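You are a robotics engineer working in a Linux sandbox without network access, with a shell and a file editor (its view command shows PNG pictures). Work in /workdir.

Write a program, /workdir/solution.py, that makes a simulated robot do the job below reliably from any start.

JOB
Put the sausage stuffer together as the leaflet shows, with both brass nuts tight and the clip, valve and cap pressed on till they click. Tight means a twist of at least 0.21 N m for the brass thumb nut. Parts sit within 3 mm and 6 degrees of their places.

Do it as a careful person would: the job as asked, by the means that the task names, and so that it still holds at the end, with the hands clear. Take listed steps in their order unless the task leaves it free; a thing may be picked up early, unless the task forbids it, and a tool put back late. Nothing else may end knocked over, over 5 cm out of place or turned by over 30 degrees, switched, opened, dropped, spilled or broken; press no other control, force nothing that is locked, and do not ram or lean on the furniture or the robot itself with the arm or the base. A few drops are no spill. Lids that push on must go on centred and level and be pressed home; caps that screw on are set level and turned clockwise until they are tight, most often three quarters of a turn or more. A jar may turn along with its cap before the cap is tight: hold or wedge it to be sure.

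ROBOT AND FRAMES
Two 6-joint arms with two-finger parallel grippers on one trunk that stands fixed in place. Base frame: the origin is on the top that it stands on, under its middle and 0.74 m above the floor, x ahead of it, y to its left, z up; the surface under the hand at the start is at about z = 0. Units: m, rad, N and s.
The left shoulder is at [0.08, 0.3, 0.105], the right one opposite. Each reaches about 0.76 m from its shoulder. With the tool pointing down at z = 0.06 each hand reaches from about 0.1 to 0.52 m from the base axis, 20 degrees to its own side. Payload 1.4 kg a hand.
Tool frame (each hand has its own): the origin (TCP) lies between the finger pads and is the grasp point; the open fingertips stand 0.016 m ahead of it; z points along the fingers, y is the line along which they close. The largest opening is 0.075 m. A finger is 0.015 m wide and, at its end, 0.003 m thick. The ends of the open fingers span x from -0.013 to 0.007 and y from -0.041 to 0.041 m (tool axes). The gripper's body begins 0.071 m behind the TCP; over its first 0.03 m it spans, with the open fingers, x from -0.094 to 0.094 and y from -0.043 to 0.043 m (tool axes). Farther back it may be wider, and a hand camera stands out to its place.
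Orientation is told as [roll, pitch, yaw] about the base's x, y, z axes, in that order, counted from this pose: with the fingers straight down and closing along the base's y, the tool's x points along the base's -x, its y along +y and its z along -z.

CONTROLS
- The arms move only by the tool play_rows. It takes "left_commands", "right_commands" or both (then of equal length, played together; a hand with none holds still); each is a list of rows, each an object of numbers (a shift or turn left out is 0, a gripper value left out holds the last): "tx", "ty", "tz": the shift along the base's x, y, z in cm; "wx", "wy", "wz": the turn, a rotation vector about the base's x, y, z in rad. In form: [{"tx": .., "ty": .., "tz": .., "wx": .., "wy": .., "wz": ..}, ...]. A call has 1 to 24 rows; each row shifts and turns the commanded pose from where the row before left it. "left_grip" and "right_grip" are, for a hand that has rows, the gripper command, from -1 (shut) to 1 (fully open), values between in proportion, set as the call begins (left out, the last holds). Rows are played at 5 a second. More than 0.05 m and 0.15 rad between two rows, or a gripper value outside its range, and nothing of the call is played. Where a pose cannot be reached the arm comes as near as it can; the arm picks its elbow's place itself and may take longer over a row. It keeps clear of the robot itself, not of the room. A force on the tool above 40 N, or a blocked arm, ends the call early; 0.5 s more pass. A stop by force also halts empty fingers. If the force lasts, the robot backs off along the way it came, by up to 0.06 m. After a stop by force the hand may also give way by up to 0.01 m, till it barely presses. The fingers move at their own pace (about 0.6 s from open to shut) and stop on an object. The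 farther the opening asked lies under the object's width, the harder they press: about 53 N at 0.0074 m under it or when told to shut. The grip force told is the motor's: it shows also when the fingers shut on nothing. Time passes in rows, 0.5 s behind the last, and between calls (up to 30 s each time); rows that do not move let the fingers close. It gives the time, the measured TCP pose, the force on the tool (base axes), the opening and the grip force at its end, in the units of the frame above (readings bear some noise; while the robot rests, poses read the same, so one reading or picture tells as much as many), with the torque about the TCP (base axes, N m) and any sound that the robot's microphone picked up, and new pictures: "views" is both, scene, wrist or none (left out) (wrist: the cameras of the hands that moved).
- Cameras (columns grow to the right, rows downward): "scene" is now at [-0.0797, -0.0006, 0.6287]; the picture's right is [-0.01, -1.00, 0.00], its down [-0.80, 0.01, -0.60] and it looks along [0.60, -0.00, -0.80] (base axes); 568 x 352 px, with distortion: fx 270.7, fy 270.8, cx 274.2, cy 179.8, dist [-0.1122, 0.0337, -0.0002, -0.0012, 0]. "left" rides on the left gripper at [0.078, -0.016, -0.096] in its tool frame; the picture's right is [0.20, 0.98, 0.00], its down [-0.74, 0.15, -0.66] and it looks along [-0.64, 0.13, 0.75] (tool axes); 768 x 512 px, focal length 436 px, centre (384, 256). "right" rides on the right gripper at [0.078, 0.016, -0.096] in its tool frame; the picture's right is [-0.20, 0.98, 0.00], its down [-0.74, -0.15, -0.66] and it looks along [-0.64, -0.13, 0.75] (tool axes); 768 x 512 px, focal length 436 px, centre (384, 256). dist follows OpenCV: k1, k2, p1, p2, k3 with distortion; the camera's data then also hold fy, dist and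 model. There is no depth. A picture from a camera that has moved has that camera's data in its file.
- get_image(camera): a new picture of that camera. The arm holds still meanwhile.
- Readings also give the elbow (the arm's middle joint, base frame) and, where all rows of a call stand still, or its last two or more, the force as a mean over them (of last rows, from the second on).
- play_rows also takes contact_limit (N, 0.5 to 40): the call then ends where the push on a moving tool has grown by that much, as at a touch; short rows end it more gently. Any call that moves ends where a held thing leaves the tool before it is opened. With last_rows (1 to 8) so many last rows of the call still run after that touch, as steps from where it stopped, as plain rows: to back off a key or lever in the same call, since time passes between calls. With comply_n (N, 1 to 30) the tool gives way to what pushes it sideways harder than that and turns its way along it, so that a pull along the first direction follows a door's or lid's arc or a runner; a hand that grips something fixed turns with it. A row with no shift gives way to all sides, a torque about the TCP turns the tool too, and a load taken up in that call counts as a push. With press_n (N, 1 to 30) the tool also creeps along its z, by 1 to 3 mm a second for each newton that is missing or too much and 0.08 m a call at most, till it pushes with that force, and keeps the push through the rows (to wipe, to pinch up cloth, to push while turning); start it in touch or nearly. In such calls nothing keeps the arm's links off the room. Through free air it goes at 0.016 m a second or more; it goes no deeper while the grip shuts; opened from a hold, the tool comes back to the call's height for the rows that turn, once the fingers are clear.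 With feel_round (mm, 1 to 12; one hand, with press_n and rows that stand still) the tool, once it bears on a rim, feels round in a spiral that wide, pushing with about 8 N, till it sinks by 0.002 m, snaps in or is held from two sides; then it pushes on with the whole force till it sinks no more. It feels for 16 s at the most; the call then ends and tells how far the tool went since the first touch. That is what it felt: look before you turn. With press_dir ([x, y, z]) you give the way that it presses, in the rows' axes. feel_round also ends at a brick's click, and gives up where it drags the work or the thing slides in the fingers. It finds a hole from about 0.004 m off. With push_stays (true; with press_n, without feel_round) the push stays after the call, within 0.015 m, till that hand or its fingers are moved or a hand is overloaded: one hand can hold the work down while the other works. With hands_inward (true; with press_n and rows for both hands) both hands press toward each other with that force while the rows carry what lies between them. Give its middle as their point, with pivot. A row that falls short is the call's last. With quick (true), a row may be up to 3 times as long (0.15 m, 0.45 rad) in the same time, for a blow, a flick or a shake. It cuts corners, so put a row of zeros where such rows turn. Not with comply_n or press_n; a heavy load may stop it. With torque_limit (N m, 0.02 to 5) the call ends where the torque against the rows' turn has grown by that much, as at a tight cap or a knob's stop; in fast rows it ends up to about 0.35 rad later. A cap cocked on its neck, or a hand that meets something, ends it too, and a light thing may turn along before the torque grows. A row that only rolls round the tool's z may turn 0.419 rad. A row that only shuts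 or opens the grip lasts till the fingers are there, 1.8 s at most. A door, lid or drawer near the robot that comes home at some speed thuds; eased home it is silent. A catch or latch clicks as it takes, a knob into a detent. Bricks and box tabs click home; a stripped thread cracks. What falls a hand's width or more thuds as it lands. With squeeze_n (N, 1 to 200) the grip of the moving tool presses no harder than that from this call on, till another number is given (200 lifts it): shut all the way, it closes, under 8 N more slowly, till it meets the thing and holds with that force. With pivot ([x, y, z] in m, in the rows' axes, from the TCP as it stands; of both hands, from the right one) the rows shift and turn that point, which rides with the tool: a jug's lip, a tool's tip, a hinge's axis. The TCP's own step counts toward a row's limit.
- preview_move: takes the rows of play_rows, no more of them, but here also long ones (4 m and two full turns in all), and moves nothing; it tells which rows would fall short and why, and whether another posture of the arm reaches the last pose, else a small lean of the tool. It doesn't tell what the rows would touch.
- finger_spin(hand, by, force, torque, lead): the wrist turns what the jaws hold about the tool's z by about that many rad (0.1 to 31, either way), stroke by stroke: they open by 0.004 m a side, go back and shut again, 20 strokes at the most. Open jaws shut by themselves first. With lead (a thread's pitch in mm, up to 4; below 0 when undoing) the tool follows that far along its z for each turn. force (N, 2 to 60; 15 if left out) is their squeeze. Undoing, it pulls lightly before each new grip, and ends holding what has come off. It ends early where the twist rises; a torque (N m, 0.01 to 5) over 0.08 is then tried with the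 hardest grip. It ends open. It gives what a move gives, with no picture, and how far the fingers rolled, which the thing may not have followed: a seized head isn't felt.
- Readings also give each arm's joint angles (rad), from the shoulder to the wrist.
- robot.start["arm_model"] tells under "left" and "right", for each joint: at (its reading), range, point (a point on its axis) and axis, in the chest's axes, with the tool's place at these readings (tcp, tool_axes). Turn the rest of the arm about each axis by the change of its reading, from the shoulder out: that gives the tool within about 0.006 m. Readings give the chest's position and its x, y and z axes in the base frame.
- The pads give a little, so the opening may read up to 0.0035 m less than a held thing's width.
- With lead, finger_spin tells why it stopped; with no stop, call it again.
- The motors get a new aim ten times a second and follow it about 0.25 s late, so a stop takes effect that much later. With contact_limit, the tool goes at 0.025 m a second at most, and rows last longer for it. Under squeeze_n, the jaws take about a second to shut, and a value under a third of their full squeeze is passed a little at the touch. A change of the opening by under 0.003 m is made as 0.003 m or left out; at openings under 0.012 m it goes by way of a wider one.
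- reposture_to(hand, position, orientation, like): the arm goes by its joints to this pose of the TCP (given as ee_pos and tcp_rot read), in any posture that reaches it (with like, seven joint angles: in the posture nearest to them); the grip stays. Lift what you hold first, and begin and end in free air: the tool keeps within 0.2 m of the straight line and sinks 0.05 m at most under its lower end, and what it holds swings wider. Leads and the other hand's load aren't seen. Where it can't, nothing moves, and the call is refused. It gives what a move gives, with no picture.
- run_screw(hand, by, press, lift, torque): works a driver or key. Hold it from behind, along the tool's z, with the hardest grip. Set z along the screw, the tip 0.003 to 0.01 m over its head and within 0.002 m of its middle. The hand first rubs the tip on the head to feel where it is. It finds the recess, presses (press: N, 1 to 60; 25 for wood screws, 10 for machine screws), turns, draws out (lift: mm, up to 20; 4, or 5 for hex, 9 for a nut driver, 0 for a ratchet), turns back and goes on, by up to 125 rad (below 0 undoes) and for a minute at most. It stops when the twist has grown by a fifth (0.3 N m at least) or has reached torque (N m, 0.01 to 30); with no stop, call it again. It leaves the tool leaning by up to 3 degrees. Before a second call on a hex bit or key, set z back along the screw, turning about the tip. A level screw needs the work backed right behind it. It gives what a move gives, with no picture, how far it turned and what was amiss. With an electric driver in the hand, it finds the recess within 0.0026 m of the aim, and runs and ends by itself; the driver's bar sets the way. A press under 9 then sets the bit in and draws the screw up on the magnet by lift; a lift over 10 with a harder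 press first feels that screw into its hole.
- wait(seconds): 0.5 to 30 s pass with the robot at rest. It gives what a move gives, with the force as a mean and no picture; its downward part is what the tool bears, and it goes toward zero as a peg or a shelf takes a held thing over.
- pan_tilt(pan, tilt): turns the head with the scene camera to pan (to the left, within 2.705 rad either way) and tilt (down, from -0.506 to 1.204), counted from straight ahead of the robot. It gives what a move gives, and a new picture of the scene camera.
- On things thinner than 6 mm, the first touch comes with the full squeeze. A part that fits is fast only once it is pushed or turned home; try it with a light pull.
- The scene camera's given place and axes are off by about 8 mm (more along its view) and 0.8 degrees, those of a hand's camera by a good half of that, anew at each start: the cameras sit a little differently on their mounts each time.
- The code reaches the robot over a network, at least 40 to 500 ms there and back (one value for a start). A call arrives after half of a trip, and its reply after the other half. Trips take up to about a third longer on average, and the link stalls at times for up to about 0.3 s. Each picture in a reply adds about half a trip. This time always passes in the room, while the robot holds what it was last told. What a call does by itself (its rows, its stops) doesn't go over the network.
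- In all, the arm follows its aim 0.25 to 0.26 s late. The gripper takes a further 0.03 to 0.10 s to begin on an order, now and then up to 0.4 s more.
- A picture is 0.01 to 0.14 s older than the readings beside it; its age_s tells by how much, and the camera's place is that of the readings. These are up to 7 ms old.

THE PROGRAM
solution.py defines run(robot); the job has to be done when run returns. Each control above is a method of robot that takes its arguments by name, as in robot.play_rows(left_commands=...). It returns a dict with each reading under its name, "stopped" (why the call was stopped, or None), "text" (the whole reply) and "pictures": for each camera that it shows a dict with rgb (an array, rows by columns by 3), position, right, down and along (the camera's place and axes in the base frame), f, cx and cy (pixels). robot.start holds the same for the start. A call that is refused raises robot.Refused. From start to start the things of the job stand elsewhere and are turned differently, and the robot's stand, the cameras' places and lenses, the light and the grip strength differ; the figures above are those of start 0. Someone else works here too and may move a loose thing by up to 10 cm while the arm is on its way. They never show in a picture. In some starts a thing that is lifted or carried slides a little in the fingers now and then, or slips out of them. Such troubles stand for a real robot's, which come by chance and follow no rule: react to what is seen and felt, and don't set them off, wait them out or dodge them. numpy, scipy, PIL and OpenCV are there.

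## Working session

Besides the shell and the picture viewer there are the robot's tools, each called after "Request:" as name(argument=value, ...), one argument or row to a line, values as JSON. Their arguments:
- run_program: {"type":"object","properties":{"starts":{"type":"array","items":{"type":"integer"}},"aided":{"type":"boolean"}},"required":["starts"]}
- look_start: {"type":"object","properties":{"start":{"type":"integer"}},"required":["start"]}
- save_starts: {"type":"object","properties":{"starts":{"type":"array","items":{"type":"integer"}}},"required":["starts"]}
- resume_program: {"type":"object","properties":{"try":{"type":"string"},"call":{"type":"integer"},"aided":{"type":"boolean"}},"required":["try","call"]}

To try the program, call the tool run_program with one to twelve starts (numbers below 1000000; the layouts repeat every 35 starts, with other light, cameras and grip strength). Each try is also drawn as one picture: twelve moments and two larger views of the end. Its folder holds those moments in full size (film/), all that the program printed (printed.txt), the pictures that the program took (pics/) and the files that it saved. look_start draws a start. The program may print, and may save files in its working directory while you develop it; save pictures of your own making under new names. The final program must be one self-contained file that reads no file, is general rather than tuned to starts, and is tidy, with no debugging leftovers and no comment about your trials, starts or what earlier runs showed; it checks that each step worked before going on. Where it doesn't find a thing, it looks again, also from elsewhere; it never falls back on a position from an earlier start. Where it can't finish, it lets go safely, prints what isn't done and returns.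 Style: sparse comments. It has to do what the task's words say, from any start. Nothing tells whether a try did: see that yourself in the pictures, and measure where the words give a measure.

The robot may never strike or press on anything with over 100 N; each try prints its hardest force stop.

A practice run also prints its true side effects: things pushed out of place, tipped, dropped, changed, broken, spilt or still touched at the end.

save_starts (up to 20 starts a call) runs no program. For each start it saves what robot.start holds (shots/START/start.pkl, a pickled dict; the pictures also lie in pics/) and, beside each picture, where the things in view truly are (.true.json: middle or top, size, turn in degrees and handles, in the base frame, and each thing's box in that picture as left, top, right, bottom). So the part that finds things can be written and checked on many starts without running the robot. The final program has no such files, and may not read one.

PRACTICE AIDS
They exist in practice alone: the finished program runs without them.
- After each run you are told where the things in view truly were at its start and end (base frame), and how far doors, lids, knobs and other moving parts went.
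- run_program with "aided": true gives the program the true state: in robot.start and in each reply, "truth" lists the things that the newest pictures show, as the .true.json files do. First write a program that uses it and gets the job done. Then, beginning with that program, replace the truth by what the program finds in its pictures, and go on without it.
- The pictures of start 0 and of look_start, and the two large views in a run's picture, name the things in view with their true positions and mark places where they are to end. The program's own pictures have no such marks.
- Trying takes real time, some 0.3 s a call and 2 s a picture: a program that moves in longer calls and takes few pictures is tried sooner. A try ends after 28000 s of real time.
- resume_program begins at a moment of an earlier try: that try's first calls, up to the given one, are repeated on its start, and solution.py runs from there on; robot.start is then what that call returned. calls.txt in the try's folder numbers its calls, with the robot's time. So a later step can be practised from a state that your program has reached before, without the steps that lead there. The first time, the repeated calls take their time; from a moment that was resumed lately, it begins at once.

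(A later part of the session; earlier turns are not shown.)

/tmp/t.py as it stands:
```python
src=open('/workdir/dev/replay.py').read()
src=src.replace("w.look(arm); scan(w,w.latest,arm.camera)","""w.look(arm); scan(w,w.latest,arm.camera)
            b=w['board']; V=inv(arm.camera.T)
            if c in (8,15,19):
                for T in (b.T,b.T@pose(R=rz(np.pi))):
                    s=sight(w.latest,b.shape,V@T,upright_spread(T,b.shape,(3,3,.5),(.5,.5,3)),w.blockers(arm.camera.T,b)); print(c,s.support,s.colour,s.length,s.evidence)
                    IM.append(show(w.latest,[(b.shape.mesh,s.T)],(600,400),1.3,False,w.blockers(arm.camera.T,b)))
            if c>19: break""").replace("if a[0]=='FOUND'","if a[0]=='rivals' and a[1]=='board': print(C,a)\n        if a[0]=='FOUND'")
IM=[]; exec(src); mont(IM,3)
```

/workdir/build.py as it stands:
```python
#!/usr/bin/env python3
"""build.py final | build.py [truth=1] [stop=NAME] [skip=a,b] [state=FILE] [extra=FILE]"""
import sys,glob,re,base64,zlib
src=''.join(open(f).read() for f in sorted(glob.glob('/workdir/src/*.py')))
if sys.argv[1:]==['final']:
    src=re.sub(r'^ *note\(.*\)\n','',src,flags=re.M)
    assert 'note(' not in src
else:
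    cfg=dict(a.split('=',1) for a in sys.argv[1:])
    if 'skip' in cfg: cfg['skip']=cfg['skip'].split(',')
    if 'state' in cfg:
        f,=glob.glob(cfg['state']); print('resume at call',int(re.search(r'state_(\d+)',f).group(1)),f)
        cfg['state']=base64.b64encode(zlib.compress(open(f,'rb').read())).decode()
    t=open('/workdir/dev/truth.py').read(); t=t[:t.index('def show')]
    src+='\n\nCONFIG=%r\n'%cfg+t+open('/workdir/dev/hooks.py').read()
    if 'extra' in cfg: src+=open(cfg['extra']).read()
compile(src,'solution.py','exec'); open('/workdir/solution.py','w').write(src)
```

Request:
resume_program(
  try="032_start21",
  call=539,
  aided=true,
)

```text
start 21: the program ran to its end; ended at 1300 s after 158 calls; force stops 0; side effects: none; picture: runs/034_start21/film.png
truly, at the start (base frame, m): stuffer frame middle [0.39, -0.039, 0.086], turned -93.0 degrees; drip pan middle [0.189, 0.052, 0.007], turned -9.0 degrees; filled barrel middle [0.442, 0.129, 0.048], turned 115.0 degrees; stuffing horn middle [0.274, 0.183, 0.012], turned -57.0 degrees; piston middle [0.186, 0.294, 0.018], turned 118.0 degrees; gear yoke middle [0.258, -0.312, 0.023], turned 30.0 degrees; toothed rod middle [0.414, -0.258, 0.075], turned -85.0 degrees; crank middle [0.234, -0.453, 0.01], turned 167.0 degrees; horn clip middle [0.458, 0.238, 0.009], turned -46.0 degrees; air valve middle [0.482, -0.16, 0.007], turned 172.0 degrees; brass thumb nut middle [0.321, -0.185, 0.009], turned -178.0 degrees; brass thumb nut middle [0.66, -0.35, 0.009], turned -107.0 degrees; rod cap middle [0.205, -0.177, 0.011], turned 107.0 degrees; parts board middle [0.424, -0.362, 0.017], turned -85.0 degrees; broccoli rabe bundle middle [0.393, 0.455, 0.026], turned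 50.0 degrees; broccoli rabe bundle middle [0.323, 0.455, 0.026], turned -20.0 degrees
truly, at the end (base frame, m): stuffer frame middle [0.39, -0.039, 0.086], turned -93.0 degrees; drip pan middle [0.32, -0.036, 0.022], turned -93.0 degrees; filled barrel middle [0.429, -0.041, 0.063], turned -92.0 degrees; stuffing horn middle [0.348, -0.038, 0.037], turned -92.0 degrees; piston middle [0.436, -0.041, 0.106], turned -93.0 degrees; gear yoke middle [0.258, -0.312, 0.023], turned 30.0 degrees; toothed rod middle [0.414, -0.258, 0.075], turned -85.0 degrees; crank middle [0.234, -0.453, 0.01], turned 167.0 degrees; horn clip middle [0.388, -0.039, 0.056], turned -92.0 degrees; air valve middle [0.435, -0.065, 0.111], turned 147.0 degrees; brass thumb nut middle [0.321, -0.185, 0.009], turned -178.0 degrees; brass thumb nut middle [0.66, -0.35, 0.009], turned -107.0 degrees; rod cap middle [0.205, -0.177, 0.011], turned 107.0 degrees; leaflet middle [0.635, -0.076, 0.133], turned -91.0 degrees; parts board middle [0.424, -0.362, 0.017], turned -85.0 degrees; broccoli rabe bundle middle [0.323, 0.455, 0.026], turned -20.0 degrees
calls 697 robot 1299s real 469s cpu 66s MB 363
```

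```bash
cd /workdir; grep -v "      saw\|rub\|cand\|reply" runs/034_start21/log.txt | cut -c1-190 | head -70; grep "heard" runs/034_start21/log.txt | cut -c1-200
```

```text
#542 1004s ===== valve
#543 1004s move valve right True rough
#555 1054s pick valve [0.0 -0.2 0.0 | 0.0 -0.0 0.2] opening 27.00
#557 1057s pick valve [0.1 -0.3 0.0 | -0.0 -0.0 0.5] opening 27.00
#559 1062s at grasp [ 0.41  0.32 -0.27]
#560 1064s width 19.00 20
#570 1086s put down [-0.43 -0.53 -2.09]
#574 1091s move valve left False 
#585 1120s pick valve [0.5 0.6 0.4 | 0.1 0.0 -0.1] opening 21.00
#587 1124s pick valve [0.5 0.6 0.5 | 0.1 0.0 -0.1] opening 21.00
#589 1128s at grasp [-0.32  0.03  1.06]
#590 1129s width 12.50 14
#606 1154s       MISSED leaflet sup 0.95 col 0.73 len 706 sur 47.6  
#606 1154s look valve [2.2 0.4 38.1 | 0.8 -0.8 -0.0]
#609 1159s look valve [-0.1 -0.5 12.3 | 0.1 -0.0 0.0]
#612 1163s look valve [-0.5 -0.8 7.4 | 0.1 -0.1 -0.0]
#615 1167s look valve [-1.9 0.9 5.4 | -5.2 -2.9 -0.0]
#615 1167s probe False in by -0.47
#630 1190s look valve [0.1 1.6 3.0 | 4.5 1.7 0.0]
#630 1190s coaxed 11 [0.1 1.6 3.0 | 4.5 1.7 0.0]
#633 1194s look valve [-0.6 -1.9 2.5 | 0.3 7.5 -0.0]
#636 1199s look valve [-0.7 -5.8 3.6 | 2.6 -1.5 0.0]
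#639 1203s       MISSED piston sup 0.31 col 0.38 len 348 sur 9.4  
#640 1203s look valve [-1.2 -3.7 2.5 | 0.5 -2.9 0.0]
#640 1203s probe True in by 2.29
#643 1208s       MISSED piston sup 0.33 col 0.71 len 100 sur 0.1  
#643 1208s look valve [0.1 -1.0 3.1 | -0.6 -2.5 -0.0]
#643 1208s slid False
#644 1212s pressed 6.00 [-0.1  0.   5.4] [-0.7 -1.1 1.3 | -0.6 -2.4 -0.0]
#645 1214s pressed 11.00 [-3.   4.2  9.6] [-0.9 -0.6 -0.3 | -0.4 -2.1 -0.0]
#646 1216s pressed 16.00 [-2.7  3.4 16.3] [-1.0 -0.8 -2.0 | -0.5 -2.0 -0.0]
#647 1217s pressed 21.00 [-5.5  5.1 17.5] [-1.5 -1.2 -6.2 | -0.5 -1.6 -0.0]
#650 1218s       MISSED piston sup 0.27 col 0.67 len 105 sur 0.0  
#650 1218s look valve [0.2 -0.8 -0.4 | 0.3 -2.2 -0.0]
#654 1226s look valve [-0.2 -0.0 -0.2 | -0.0 -0.4 0.0]
#665 1251s piston [-0.1 -0.1 0.3 | -0.3 -0.4 9.6]
#665 1251s ===== piston
#666 1251s move piston right False 
#672 1260s pick piston [0.0 0.3 0.0 | -0.0 -0.1 -0.1] opening 32.00
#674 1264s pick piston [0.1 0.4 0.0 | 0.1 -0.1 0.1] opening 32.00
#676 1268s at grasp [ 0.63 -0.12 -0.25]
#677 1270s width 20.30 22
#685 1281s look piston [-0.6 0.3 -0.0 | -0.1 -0.0 8.9]
#688 1285s look piston [-0.6 -0.2 0.1 | -0.0 -0.0 -0.2]
#688 1285s slid False
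#689 1289s pressed 6.00 [-1.9 -2.7  6.9] [-0.3 -0.3 -1.5 | -0.0 -0.0 -0.5]
#690 1291s pressed 11.00 [ 0.5 -0.2 14.2] [-0.1 -0.7 -2.6 | -0.1 -0.1 -0.5]
#693 1292s look piston [-0.6 -0.1 0.0 | 0.1 -0.0 -0.7]
#697 1299s       MISSED leaflet sup 0.61 col 0.77 len 439 sur 28.4  
#697 1299s look piston [-0.6 -0.1 0.1 | 0.0 0.1 -0.6]
#647 1217s    reply: heard: snap
```

```bash
cd /workdir; ./build.py setbacks=12; cp -r src /tmp/src_035
```

```text
(no output)
```

Request:
run_program(
  starts=[12,13,14,15,16,17,18,19,20,22,25,26],
  aided=true,
)

```text
start 12: the program ran to its end; ended at 3493 s after 1875 calls; force stops 0; side effects: none; picture: runs/035_start12/film.png
truly, at the start (base frame, m): stuffer frame middle [0.345, 0.057, 0.086], turned -89.0 degrees; drip pan middle [0.388, 0.44, 0.007], turned -89.0 degrees; filled barrel middle [0.425, 0.221, 0.048], turned -92.0 degrees; stuffing horn middle [0.271, 0.289, 0.012], turned -89.0 degrees; piston middle [0.481, 0.39, 0.018], turned -8.0 degrees; gear yoke middle [0.286, -0.17, 0.023], turned -19.0 degrees; toothed rod middle [0.444, -0.099, 0.075], turned -83.0 degrees; crank middle [0.207, -0.305, 0.01], turned 164.0 degrees; horn clip middle [0.315, 0.374, 0.009], turned 25.0 degrees; air valve middle [0.377, -0.269, 0.007], turned -173.0 degrees; brass thumb nut middle [0.322, -0.311, 0.009], turned 77.0 degrees; brass thumb nut middle [0.451, -0.192, 0.019], turned -19.0 degrees; rod cap middle [0.491, -0.253, 0.021], turned 58.0 degrees; parts board middle [0.457, -0.203, 0.017], turned -83.0 degrees; drying arm middle [0.398, -0.497, 0.019], turned -90.0 degrees; drying arm middle [0.438, -0.497, 0.019], turned -90.0 degrees
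truly, at the end (base frame, m): stuffer frame middle [0.345, 0.057, 0.086], turned -89.0 degrees; drip pan middle [0.275, 0.056, 0.022], turned -89.0 degrees; filled barrel middle [0.383, 0.057, 0.063], turned -91.0 degrees; stuffing horn middle [0.302, 0.059, 0.037], turned -91.0 degrees; piston middle [0.39, 0.058, 0.106], turned -90.0 degrees; gear yoke middle [0.368, 0.058, 0.168], turned -89.0 degrees; toothed rod middle [0.333, -0.067, 0.016], turned 19.0 degrees; crank middle [0.207, -0.305, 0.01], turned 164.0 degrees; horn clip middle [0.342, 0.058, 0.056], turned 88.0 degrees; air valve middle [0.39, 0.033, 0.112], turned 138.0 degrees; brass thumb nut middle [0.391, -0.012, 0.164], turned 124.0 degrees; brass thumb nut middle [0.388, 0.128, 0.164], turned -72.0 degrees; rod cap middle [0.491, -0.253, 0.021], turned 58.0 degrees; drying arm middle [0.278, -0.497, 0.019], turned -90.0 degrees; drying arm middle [0.318, -0.497, 0.019], turned -90.0 degrees; drying arm middle [0.358, -0.497, 0.019], turned -90.0 degrees
survey 264s 14 views
Not done, as there is no way to take the rod: rod, cap, crank
calls 1875 robot 3493s real 5873s cpu 634s MB 486

start 13: the program ran to its end; ended at 2503 s after 1326 calls; force stops 0; side effects: none; picture: runs/035_start13/film.png
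truly, at the start (base frame, m): stuffer frame middle [0.357, 0.164, 0.086], turned -95.0 degrees; drip pan middle [0.407, 0.453, 0.007], turned 114.0 degrees; filled barrel middle [0.587, 0.46, 0.048], turned 31.0 degrees; stuffing horn middle [0.242, 0.327, 0.012], turned -92.0 degrees; piston middle [0.159, 0.23, 0.018], turned 103.0 degrees; gear yoke middle [0.274, -0.094, 0.023], turned -81.0 degrees; toothed rod middle [0.446, -0.045, 0.075], turned -92.0 degrees; crank middle [0.613, -0.182, 0.01], turned 64.0 degrees; horn clip middle [0.299, 0.393, 0.009], turned -14.0 degrees; air valve middle [0.356, -0.113, 0.007], turned 82.0 degrees; brass thumb nut middle [0.376, -0.025, 0.009], turned -23.0 degrees; brass thumb nut middle [0.474, -0.248, 0.019], turned -91.0 degrees; rod cap middle [0.336, -0.227, 0.011], turned -140.0 degrees; drying arm middle [0.398, -0.397, 0.019], turned -90.0 degrees; drying arm middle [0.438, -0.397, 0.019], turned -90.0 degrees; drying arm middle [0.358, -0.397, 0.019], turned -90.0 degrees
truly, at the end (base frame, m): stuffer frame middle [0.357, 0.164, 0.086], turned -95.0 degrees; drip pan middle [0.287, 0.171, 0.022], turned 85.0 degrees; filled barrel middle [0.395, 0.161, 0.063], turned -93.0 degrees; stuffing horn middle [0.314, 0.166, 0.037], turned -93.0 degrees; piston middle [0.401, 0.161, 0.106], turned -94.0 degrees; gear yoke middle [0.378, 0.162, 0.168], turned -95.0 degrees; toothed rod middle [0.401, 0.161, 0.165], turned -105.0 degrees; crank middle [0.32, 0.117, 0.17], turned -95.0 degrees; horn clip middle [0.354, 0.163, 0.056], turned -94.0 degrees; air valve middle [0.4, 0.136, 0.112], turned -134.0 degrees; brass thumb nut middle [0.408, 0.23, 0.164], turned -32.0 degrees; brass thumb nut middle [0.396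, 0.09, 0.164], turned -99.0 degrees; rod cap middle [0.401, 0.16, 0.23], turned -95.0 degrees; drying arm middle [0.278, -0.397, 0.019], turned -90.0 degrees; drying arm middle [0.318, -0.397, 0.019], turned -90.0 degrees; drying arm middle [0.358, -0.397, 0.019], turned -90.0 degrees
survey 318s 18 views
calls 1326 robot 2502s real 4691s cpu 494s MB 440

start 14: the program ran to its end; ended at 2262 s after 1197 calls; force stops 0; side effects: none; picture: runs/035_start14/film.png
truly, at the start (base frame, m): stuffer frame middle [0.364, -0.063, 0.086], turned 92.0 degrees; drip pan middle [0.176, -0.096, 0.007], turned 58.0 degrees; filled barrel middle [0.294, 0.126, 0.048], turned 86.0 degrees; stuffing horn middle [0.242, 0.236, 0.012], turned -54.0 degrees; piston middle [0.45, 0.211, 0.018], turned -73.0 degrees; gear yoke middle [0.215, -0.255, 0.023], turned 10.0 degrees; toothed rod middle [0.438, -0.22, 0.075], turned -90.0 degrees; horn clip middle [0.361, 0.292, 0.009], turned 51.0 degrees; air valve middle [0.241, -0.343, 0.007], turned -156.0 degrees; brass thumb nut middle [0.343, -0.348, 0.009], turned -92.0 degrees; brass thumb nut middle [0.526, -0.319, 0.009], turned 150.0 degrees; rod cap middle [0.402, 0.08, 0.011], turned -151.0 degrees; parts board middle [0.438, -0.325, 0.017], turned -90.0 degrees; broccoli rabe bundle middle [0.393, 0.455, 0.026], turned 50.0 degrees; broccoli rabe bundle middle [0.323, 0.455, 0.026], turned -20.0 degrees; serving board middle [0.323, 0.525, 0.006], turned -90.0 degrees
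truly, at the end (base frame, m): stuffer frame middle [0.364, -0.063, 0.086], turned 92.0 degrees; filled barrel middle [0.327, -0.065, 0.063], turned 91.0 degrees; piston middle [0.32, -0.065, 0.106], turned 89.0 degrees; gear yoke middle [0.343, -0.064, 0.168], turned 92.0 degrees; toothed rod middle [0.32, -0.065, 0.165], turned -73.0 degrees; crank middle [0.395, -0.011, 0.17], turned 92.0 degrees; horn clip middle [0.369, -0.064, 0.056], turned -88.0 degrees; air valve middle [0.321, -0.041, 0.111], turned -179.0 degrees; brass thumb nut middle [0.317, 0.005, 0.164], turned -63.0 degrees; brass thumb nut middle [0.322, -0.135, 0.164], turned 119.0 degrees; rod cap middle [0.32, -0.065, 0.23], turned -124.0 degrees; broccoli rabe bundle middle [0.253, 0.455, 0.026], turned -90.0 degrees; broccoli rabe bundle middle [0.323, 0.455, 0.026], turned -20.0 degrees; broccoli rabe bundle middle [0.393, 0.455, 0.026], turned 50.0 degrees; browned sausage middle [0.261, 0.565, 0.025], turned -87.0 degrees; browned sausage middle [0.323, 0.565, 0.025], turned -94.0 degrees
survey 346s 20 views
calls 1197 robot 2262s real 4237s cpu 431s MB 414

start 15: the program ran to its end; ended at 2416 s after 1135 calls; force stops 0; side effects: none; picture: runs/035_start15/film.png
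truly, at the start (base frame, m): stuffer frame middle [0.368, 0.092, 0.086], turned -108.0 degrees; filled barrel middle [0.441, 0.275, 0.048], turned 179.0 degrees; stuffing horn middle [0.26, 0.264, 0.012], turned -60.0 degrees; piston middle [0.439, 0.425, 0.018], turned 66.0 degrees; gear yoke middle [0.243, -0.151, 0.023], turned 5.0 degrees; toothed rod middle [0.438, -0.12, 0.075], turned -90.0 degrees; crank middle [0.219, -0.349, 0.01], turned -141.0 degrees; horn clip middle [0.526, 0.308, 0.009], turned 76.0 degrees; air valve middle [0.49, -0.234, 0.007], turned -7.0 degrees; brass thumb nut middle [0.381, -0.159, 0.009], turned 137.0 degrees; brass thumb nut middle [0.547, -0.31, 0.009], turned 65.0 degrees; rod cap middle [0.548, -0.25, 0.011], turned -8.0 degrees; parts board middle [0.438, -0.225, 0.017], turned -90.0 degrees; drying arm middle [0.398, -0.497, 0.019], turned -90.0 degrees; drying arm middle [0.438, -0.497, 0.019], turned -90.0 degrees; drying arm middle [0.358, -0.497, 0.019], turned -90.0 degrees
truly, at the end (base frame, m): stuffer frame middle [0.368, 0.092, 0.086], turned -108.0 degrees; drip pan middle [0.301, 0.114, 0.022], turned -108.0 degrees; filled barrel middle [0.405, 0.079, 0.063], turned -109.0 degrees; stuffing horn middle [0.328, 0.105, 0.037], turned -109.0 degrees; piston middle [0.411, 0.077, 0.106], turned -109.0 degrees; gear yoke middle [0.389, 0.084, 0.168], turned -108.0 degrees; toothed rod middle [0.41, 0.076, 0.165], turned -123.0 degrees; crank middle [0.323, 0.052, 0.17], turned -108.0 degrees; horn clip middle [0.366, 0.092, 0.056], turned 71.0 degrees; air valve middle [0.403, 0.053, 0.111], turned 69.0 degrees; brass thumb nut middle [0.389, 0.011, 0.164], turned 130.0 degrees; brass thumb nut middle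 [0.433, 0.144, 0.164], turned 127.0 degrees; rod cap middle [0.41, 0.076, 0.23], turned 57.0 degrees; drying arm middle [0.278, -0.497, 0.019], turned -90.0 degrees; drying arm middle [0.318, -0.497, 0.019], turned -90.0 degrees; drying arm middle [0.358, -0.497, 0.019], turned -90.0 degrees
survey 380s 20 views
calls 1135 robot 2416s real 4572s cpu 466s MB 425

start 16: the program ran to its end; ended at 8716 s after 4213 calls; force stops 8, the hardest at 75 N; side effects: none; picture: runs/035_start16/film.png
truly, at the start (base frame, m): stuffer frame middle [0.409, 0.252, 0.086], turned -95.0 degrees; drip pan middle [0.225, 0.29, 0.007], turned -31.0 degrees; filled barrel middle [0.338, 0.427, 0.048], turned 114.0 degrees; stuffing horn middle [0.195, 0.436, 0.012], turned -95.0 degrees; piston middle [0.467, 0.586, 0.018], turned -139.0 degrees; gear yoke middle [0.17, 0.088, 0.023], turned 180.0 degrees; toothed rod middle [0.45, 0.101, 0.075], turned -93.0 degrees; crank middle [0.189, -0.053, 0.01], turned 4.0 degrees; horn clip middle [0.143, 0.525, 0.009], turned 157.0 degrees; air valve middle [0.35, 0.046, 0.007], turned -157.0 degrees; brass thumb nut middle [0.553, -0.066, 0.009], turned -174.0 degrees; brass thumb nut middle [0.302, 0.119, 0.009], turned -21.0 degrees; rod cap middle [0.291, 0.061, 0.011], turned -151.0 degrees; drying arm middle [0.398, -0.297, 0.019], turned -90.0 degrees; drying arm middle [0.438, -0.297, 0.019], turned -90.0 degrees; drying arm middle [0.358, -0.297, 0.019], turned -90.0 degrees
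truly, at the end (base frame, m): stuffer frame middle [0.409, 0.252, 0.086], turned -95.0 degrees; drip pan middle [0.34, 0.259, 0.022], turned -95.0 degrees; filled barrel middle [0.446, 0.249, 0.063], turned -95.0 degrees; stuffing horn middle [0.195, 0.436, 0.012], turned -95.0 degrees; piston middle [0.467, 0.586, 0.018], turned -139.0 degrees; gear yoke middle [0.17, 0.088, 0.023], turned 180.0 degrees; toothed rod middle [0.45, 0.101, 0.075], turned -93.0 degrees; crank middle [0.189, -0.053, 0.01], turned 4.0 degrees; air valve middle [0.35, 0.046, 0.007], turned -157.0 degrees; brass thumb nut middle [0.553, -0.066, 0.009], turned -174.0 degrees; brass thumb nut middle [0.302, 0.119, 0.009], turned -21.0 degrees; rod cap middle [0.291, 0.061, 0.011], turned -151.0 degrees; rack beam middle [0.378, -0.423, 0.013], turned -90.0 degrees; drying arm middle [0.318, -0.297, 0.019], turned -90.0 degrees; drying arm middle [0.278, -0.297, 0.019], turned -90.0 degrees; drying arm middle [0.358, -0.297, 0.019], turned -90.0 degrees
survey 796s 47 views piston:NONE pan:NONE horn:NONE clip:NONE cap:8mm/0deg/r1 nut:NONE
Not done, as the horn is nowhere to be seen: horn, clip, piston, valve, yoke, first nut, second nut, rod, cap, crank
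calls 4213 robot 8716s real 10236s cpu 2387s MB 596

start 17: the program ran to its end; ended at 2308 s after 1222 calls; force stops 0; side effects: none; picture: runs/035_start17/film.png
truly, at the start (base frame, m): stuffer frame middle [0.392, 0.025, 0.086], turned -91.0 degrees; filled barrel middle [0.29, 0.216, 0.048], turned 41.0 degrees; stuffing horn middle [0.275, 0.345, 0.012], turned -86.0 degrees; piston middle [0.438, 0.285, 0.018], turned -61.0 degrees; gear yoke middle [0.181, -0.12, 0.023], turned 108.0 degrees; toothed rod middle [0.438, -0.12, 0.075], turned -90.0 degrees; crank middle [0.231, -0.289, 0.01], turned -142.0 degrees; horn clip middle [0.166, 0.269, 0.009], turned -178.0 degrees; air valve middle [0.51, -0.278, 0.007], turned -67.0 degrees; brass thumb nut middle [0.498, -0.18, 0.009], turned -1.0 degrees; brass thumb nut middle [0.336, -0.244, 0.009], turned 135.0 degrees; rod cap middle [0.346, -0.149, 0.011], turned 31.0 degrees; parts board middle [0.438, -0.225, 0.017], turned -90.0 degrees; drying arm middle [0.398, -0.497, 0.019], turned -90.0 degrees; drying arm middle [0.438, -0.497, 0.019], turned -90.0 degrees; drying arm middle [0.358, -0.497, 0.019], turned -90.0 degrees
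truly, at the end (base frame, m): stuffer frame middle [0.392, 0.025, 0.086], turned -91.0 degrees; drip pan middle [0.321, 0.027, 0.022], turned -91.0 degrees; filled barrel middle [0.43, 0.024, 0.063], turned -92.0 degrees; stuffing horn middle [0.349, 0.027, 0.037], turned -92.0 degrees; piston middle [0.437, 0.024, 0.106], turned -92.0 degrees; gear yoke middle [0.415, 0.025, 0.168], turned -91.0 degrees; toothed rod middle [0.438, 0.024, 0.165], turned -106.0 degrees; crank middle [0.36, -0.025, 0.17], turned -91.0 degrees; horn clip middle [0.389, 0.026, 0.056], turned 88.0 degrees; air valve middle [0.437, 0.0, 0.112], turned -136.0 degrees; brass thumb nut middle [0.438, 0.094, 0.164], turned -8.0 degrees; brass thumb nut middle [0.435, -0.046, 0.164], turned 161.0 degrees; rod cap middle [0.438, 0.024, 0.23], turned 15.0 degrees; drying arm middle [0.278, -0.497, 0.019], turned -90.0 degrees; drying arm middle [0.318, -0.497, 0.019], turned -90.0 degrees; drying arm middle [0.358, -0.497, 0.019], turned -90.0 degrees
survey 265s 14 views
calls 1222 robot 2308s real 4481s cpu 429s MB 435

start 18: the program ran to its end; ended at 2454 s after 1406 calls; force stops 1, the hardest at 44 N; side effects: none; picture: runs/035_start18/film.png
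truly, at the start (base frame, m): stuffer frame middle [0.411, -0.021, 0.086], turned -98.0 degrees; drip pan middle [0.215, 0.022, 0.007], turned -152.0 degrees; filled barrel middle [0.431, 0.196, 0.048], turned -150.0 degrees; stuffing horn middle [0.258, 0.258, 0.012], turned -65.0 degrees; piston middle [0.555, 0.228, 0.018], turned 159.0 degrees; gear yoke middle [0.261, -0.224, 0.023], turned 169.0 degrees; toothed rod middle [0.46, -0.188, 0.075], turned -91.0 degrees; crank middle [0.256, -0.386, 0.01], turned 157.0 degrees; horn clip middle [0.334, 0.134, 0.009], turned -75.0 degrees; air valve middle [0.523, -0.346, 0.007], turned 34.0 degrees; brass thumb nut middle [0.621, -0.304, 0.009], turned -108.0 degrees; rod cap middle [0.385, -0.197, 0.011], turned 113.0 degrees; parts board middle [0.458, -0.293, 0.017], turned -91.0 degrees; broccoli rabe bundle middle [0.393, 0.455, 0.026], turned 50.0 degrees; broccoli rabe bundle middle [0.323, 0.455, 0.026], turned -20.0 degrees; serving board middle [0.323, 0.525, 0.006], turned -90.0 degrees
truly, at the end (base frame, m): stuffer frame middle [0.411, -0.021, 0.086], turned -98.0 degrees; drip pan middle [0.342, -0.01, 0.022], turned 82.0 degrees; filled barrel middle [0.449, -0.027, 0.063], turned -98.0 degrees; stuffing horn middle [0.369, -0.016, 0.037], turned -98.0 degrees; piston middle [0.456, -0.028, 0.106], turned -98.0 degrees; gear yoke middle [0.433, -0.023, 0.168], turned -99.0 degrees; toothed rod middle [0.456, -0.027, 0.165], turned -24.0 degrees; crank middle [0.373, -0.065, 0.17], turned -99.0 degrees; horn clip middle [0.408, -0.021, 0.056], turned -98.0 degrees; air valve middle [0.452, -0.052, 0.111], turned -157.0 degrees; brass thumb nut middle [0.466, 0.042, 0.164], turned 173.0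 degrees; brass thumb nut middle [0.445, -0.097, 0.164], turned 16.0 degrees; rod cap middle [0.456, -0.026, 0.23], turned -161.0 degrees; broccoli rabe bundle middle [0.253, 0.455, 0.026], turned -90.0 degrees; broccoli rabe bundle middle [0.323, 0.455, 0.026], turned -20.0 degrees; broccoli rabe bundle middle [0.393, 0.455, 0.026], turned 50.0 degrees
survey 295s 18 views barrel:64mm/13deg/r0
calls 1406 robot 2454s real 4815s cpu 477s MB 445

start 19: the program ran to its end; ended at 2663 s after 1460 calls; force stops 0; side effects: none; picture: runs/035_start19/film.png
truly, at the start (base frame, m): stuffer frame middle [0.365, 0.038, 0.086], turned -93.0 degrees; drip pan middle [0.286, 0.243, 0.007], turned -13.0 degrees; filled barrel middle [0.445, 0.239, 0.048], turned 177.0 degrees; stuffing horn middle [0.283, 0.367, 0.012], turned -108.0 degrees; piston middle [0.416, 0.399, 0.018], turned 113.0 degrees; gear yoke middle [0.265, -0.147, 0.023], turned 3.0 degrees; toothed rod middle [0.413, -0.11, 0.075], turned -87.0 degrees; crank middle [0.244, -0.285, 0.01], turned -7.0 degrees; air valve middle [0.212, -0.032, 0.007], turned 58.0 degrees; brass thumb nut middle [0.574, -0.156, 0.009], turned -31.0 degrees; brass thumb nut middle [0.4, -0.268, 0.019], turned -32.0 degrees; rod cap middle [0.338, -0.347, 0.011], turned 116.0 degrees; parts board middle [0.419, -0.215, 0.017], turned -87.0 degrees; drying arm middle [0.398, -0.497, 0.019], turned -90.0 degrees; drying arm middle [0.438, -0.497, 0.019], turned -90.0 degrees; drying arm middle [0.358, -0.497, 0.019], turned -90.0 degrees
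truly, at the end (base frame, m): stuffer frame middle [0.365, 0.038, 0.086], turned -93.0 degrees; drip pan middle [0.295, 0.042, 0.022], turned -94.0 degrees; filled barrel middle [0.403, 0.036, 0.063], turned -92.0 degrees; stuffing horn middle [0.322, 0.038, 0.037], turned -91.0 degrees; piston middle [0.41, 0.035, 0.106], turned -89.0 degrees; gear yoke middle [0.387, 0.037, 0.168], turned -93.0 degrees; toothed rod middle [0.41, 0.036, 0.165], turned -49.0 degrees; crank middle [0.331, -0.011, 0.17], turned -94.0 degrees; horn clip middle [0.362, 0.037, 0.056], turned 88.0 degrees; air valve middle [0.41, 0.011, 0.112], turned -172.0 degrees; brass thumb nut middle [0.414, 0.105, 0.164], turned -2.0 degrees; brass thumb nut middle [0.405, -0.035, 0.164], turned -5.0 degrees; rod cap middle [0.41, 0.036, 0.23], turned 122.0 degrees; drying arm middle [0.278, -0.497, 0.019], turned -90.0 degrees; drying arm middle [0.318, -0.497, 0.019], turned -90.0 degrees; drying arm middle [0.358, -0.497, 0.019], turned -90.0 degrees
survey 508s 27 views barrel:4mm/7deg/r0
calls 1460 robot 2663s real 5068s cpu 569s MB 464

start 20: the program ran to its end; ended at 3065 s after 1681 calls; force stops 0; side effects: none; picture: runs/035_start20/film.png
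truly, at the start (base frame, m): stuffer frame middle [0.359, 0.041, 0.086], turned -90.0 degrees; drip pan middle [0.179, 0.371, 0.007], turned -172.0 degrees; filled barrel middle [0.418, 0.229, 0.048], turned -166.0 degrees; stuffing horn middle [0.168, 0.232, 0.012], turned -127.0 degrees; piston middle [0.461, 0.389, 0.018], turned -101.0 degrees; gear yoke middle [0.246, -0.187, 0.023], turned 3.0 degrees; toothed rod middle [0.455, -0.104, 0.075], turned -93.0 degrees; crank middle [0.223, -0.329, 0.01], turned -74.0 degrees; horn clip middle [0.192, 0.101, 0.009], turned 104.0 degrees; air valve middle [0.518, -0.393, 0.007], turned -59.0 degrees; brass thumb nut middle [0.503, -0.083, 0.013], turned 103.0 degrees; brass thumb nut middle [0.378, -0.344, 0.009], turned 32.0 degrees; rod cap middle [0.265, -0.102, 0.011], turned -163.0 degrees; parts board middle [0.45, -0.209, 0.017], turned -93.0 degrees; drying arm middle [0.398, -0.497, 0.019], turned -90.0 degrees; drying arm middle [0.438, -0.497, 0.019], turned -90.0 degrees
truly, at the end (base frame, m): stuffer frame middle [0.36, 0.041, 0.086], turned -90.0 degrees; drip pan middle [0.289, 0.041, 0.022], turned 90.0 degrees; filled barrel middle [0.398, 0.04, 0.063], turned -91.0 degrees; stuffing horn middle [0.317, 0.041, 0.037], turned -90.0 degrees; piston middle [0.405, 0.04, 0.106], turned -86.0 degrees; gear yoke middle [0.382, 0.04, 0.168], turned -91.0 degrees; toothed rod middle [0.404, 0.04, 0.165], turned -8.0 degrees; crank middle [0.327, -0.01, 0.17], turned -91.0 degrees; horn clip middle [0.357, 0.041, 0.056], turned 88.0 degrees; air valve middle [0.406, 0.016, 0.112], turned -157.0 degrees; brass thumb nut middle [0.405, 0.11, 0.164], turned 75.0 degrees; brass thumb nut middle [0.404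, -0.03, 0.164], turned 53.0 degrees; rod cap middle [0.404, 0.04, 0.23], turned -108.0 degrees; drying arm middle [0.278, -0.497, 0.019], turned -90.0 degrees; drying arm middle [0.318, -0.497, 0.019], turned -90.0 degrees; drying arm middle [0.358, -0.497, 0.019], turned -90.0 degrees
survey 402s 23 views nut:2mm/30deg/r0
calls 1681 robot 3064s real 5622s cpu 564s MB 473

start 22: the program ran to its end; ended at 618 s after 296 calls; force stops 0; side effects: none; picture: runs/035_start22/film.png
truly, at the start (base frame, m): stuffer frame middle [0.413, 0.257, 0.086], turned -93.0 degrees; drip pan middle [0.454, 0.53, 0.007], turned -45.0 degrees; filled barrel middle [0.566, 0.562, 0.048], turned -171.0 degrees; stuffing horn middle [0.328, 0.402, 0.012], turned -72.0 degrees; piston middle [0.137, 0.491, 0.018], turned 178.0 degrees; gear yoke middle [0.172, 0.113, 0.023], turned -15.0 degrees; toothed rod middle [0.438, 0.08, 0.075], turned -90.0 degrees; crank middle [0.179, -0.06, 0.01], turned -175.0 degrees; horn clip middle [0.241, 0.299, 0.009], turned -66.0 degrees; air valve middle [0.465, 0.129, 0.007], turned 42.0 degrees; brass thumb nut middle [0.338, 0.002, 0.009], turned -145.0 degrees; brass thumb nut middle [0.302, -0.124, 0.009], turned -28.0 degrees; rod cap middle [0.563, -0.01, 0.011], turned -130.0 degrees; drying arm middle [0.398, -0.297, 0.019], turned -90.0 degrees; drying arm middle [0.438, -0.297, 0.019], turned -90.0 degrees; drying arm middle [0.358, -0.297, 0.019], turned -90.0 degrees
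truly, at the end (base frame, m): stuffer frame middle [0.413, 0.257, 0.086], turned -93.0 degrees; drip pan middle [0.343, 0.261, 0.022], turned -93.0 degrees; filled barrel middle [0.566, 0.562, 0.048], turned -171.0 degrees; stuffing horn middle [0.328, 0.402, 0.012], turned -72.0 degrees; gear yoke middle [0.172, 0.113, 0.023], turned -15.0 degrees; toothed rod middle [0.438, 0.08, 0.075], turned -90.0 degrees; crank middle [0.179, -0.06, 0.01], turned -175.0 degrees; horn clip middle [0.241, 0.299, 0.009], turned -66.0 degrees; air valve middle [0.465, 0.129, 0.007], turned 42.0 degrees; brass thumb nut middle [0.338, 0.002, 0.009], turned -145.0 degrees; brass thumb nut middle [0.302, -0.124, 0.009], turned -28.0 degrees; rod cap middle [0.563, -0.01, 0.011], turned -130.0 degrees; rack beam middle [0.378, -0.423, 0.013], turned -90.0 degrees; drying arm middle [0.318, -0.297, 0.019], turned -90.0 degrees; drying arm middle [0.278, -0.297, 0.019], turned -90.0 degrees; drying arm middle [0.358, -0.297, 0.019], turned -90.0 degrees
survey 359s 19 views board:15mm/1deg/r0 crank:15mm/0deg/r0 rod:14mm/0deg/r0 cap:16mm/0deg/r0 nut:14mm/0deg/r0 nut:16mm/0deg/r0 valve:15mm/1deg/r0
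Not done, as there is no way to take the barrel: barrel, horn, clip, piston, valve, yoke, first nut, second nut, rod, cap, crank
calls 296 robot 618s real 1302s cpu 208s MB 362

start 25: the program ran to its end; ended at 2273 s after 1224 calls; force stops 0; side effects: none; picture: runs/035_start25/film.png
truly, at the start (base frame, m): stuffer frame middle [0.381, 0.058, 0.086], turned -96.0 degrees; drip pan middle [0.199, 0.116, 0.007], turned -46.0 degrees; filled barrel middle [0.354, 0.411, 0.048], turned -13.0 degrees; stuffing horn middle [0.334, 0.234, 0.012], turned -107.0 degrees; piston middle [0.585, 0.37, 0.018], turned 133.0 degrees; gear yoke middle [0.228, -0.183, 0.023], turned 21.0 degrees; toothed rod middle [0.438, -0.12, 0.075], turned -90.0 degrees; crank middle [0.216, -0.345, 0.01], turned -22.0 degrees; horn clip middle [0.453, 0.254, 0.009], turned -161.0 degrees; air valve middle [0.395, -0.346, 0.007], turned 86.0 degrees; brass thumb nut middle [0.448, -0.35, 0.019], turned 137.0 degrees; brass thumb nut middle [0.512, -0.228, 0.009], turned -173.0 degrees; rod cap middle [0.229, -0.077, 0.011], turned -13.0 degrees; parts board middle [0.438, -0.225, 0.017], turned -90.0 degrees; drying arm middle [0.398, -0.497, 0.019], turned -90.0 degrees; drying arm middle [0.438, -0.497, 0.019], turned -90.0 degrees
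truly, at the end (base frame, m): stuffer frame middle [0.381, 0.058, 0.086], turned -96.0 degrees; drip pan middle [0.312, 0.066, 0.022], turned 84.0 degrees; filled barrel middle [0.42, 0.053, 0.063], turned -95.0 degrees; stuffing horn middle [0.339, 0.061, 0.037], turned -95.0 degrees; piston middle [0.426, 0.053, 0.106], turned -94.0 degrees; gear yoke middle [0.403, 0.056, 0.168], turned -96.0 degrees; toothed rod middle [0.426, 0.053, 0.165], turned -127.0 degrees; crank middle [0.345, 0.011, 0.17], turned -96.0 degrees; horn clip middle [0.378, 0.057, 0.056], turned -95.0 degrees; air valve middle [0.425, 0.029, 0.111], turned 142.0 degrees; brass thumb nut middle [0.433, 0.122, 0.164], turned 133.0 degrees; brass thumb nut middle [0.418, -0.017, 0.164], turned -159.0 degrees; rod cap middle [0.426, 0.053, 0.23], turned 30.0 degrees; drying arm middle [0.278, -0.497, 0.019], turned -90.0 degrees; drying arm middle [0.318, -0.497, 0.019], turned -90.0 degrees; drying arm middle [0.358, -0.497, 0.019], turned -90.0 degrees
survey 246s 15 views
calls 1224 robot 2272s real 4544s cpu 496s MB 429

start 26: the program ran to its end; ended at 2100 s after 1136 calls; force stops 0; side effects: none; picture: runs/035_start26/film.png
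truly, at the start (base frame, m): stuffer frame middle [0.345, 0.244, 0.086], turned -87.0 degrees; drip pan middle [0.283, 0.596, 0.007], turned 105.0 degrees; filled barrel middle [0.431, 0.406, 0.048], turned -88.0 degrees; stuffing horn middle [0.212, 0.483, 0.012], turned -114.0 degrees; piston middle [0.471, 0.599, 0.018], turned -173.0 degrees; gear yoke middle [0.189, 0.048, 0.023], turned -15.0 degrees; toothed rod middle [0.414, 0.064, 0.075], turned -99.0 degrees; crank middle [0.132, -0.094, 0.01], turned 37.0 degrees; air valve middle [0.52, 0.265, 0.007], turned 42.0 degrees; brass thumb nut middle [0.529, -0.036, 0.009], turned -11.0 degrees; brass thumb nut middle [0.362, 0.062, 0.014], turned -96.0 degrees; rod cap middle [0.398, -0.129, 0.021], turned 51.0 degrees; drying arm middle [0.398, -0.297, 0.019], turned -90.0 degrees; drying arm middle [0.438, -0.297, 0.019], turned -90.0 degrees; drying arm middle [0.358, -0.297, 0.019], turned -90.0 degrees; dowel rest middle [0.378, -0.297, 0.009], turned -90.0 degrees
truly, at the end (base frame, m): stuffer frame middle [0.345, 0.245, 0.086], turned -87.0 degrees; drip pan middle [0.275, 0.24, 0.022], turned -87.0 degrees; filled barrel middle [0.383, 0.246, 0.063], turned -88.0 degrees; stuffing horn middle [0.302, 0.244, 0.037], turned -88.0 degrees; piston middle [0.389, 0.247, 0.106], turned -87.0 degrees; gear yoke middle [0.366, 0.246, 0.167], turned -87.0 degrees; toothed rod middle [0.389, 0.247, 0.165], turned -132.0 degrees; crank middle [0.316, 0.192, 0.17], turned -87.0 degrees; horn clip middle [0.341, 0.245, 0.056], turned 92.0 degrees; air valve middle [0.39, 0.222, 0.111], turned -168.0 degrees; brass thumb nut middle [0.393, 0.177, 0.164], turned -23.0 degrees; brass thumb nut middle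 [0.386, 0.317, 0.164], turned 91.0 degrees; rod cap middle [0.389, 0.247, 0.23], turned 129.0 degrees; cross foot middle [0.328, -0.49, 0.015], turned 0.0 degrees; rack beam middle [0.378, -0.423, 0.013], turned -90.0 degrees; drying arm middle [0.318, -0.297, 0.019], turned -90.0 degrees
survey 312s 19 views
calls 1136 robot 2100s real 4197s cpu 456s MB 448
```

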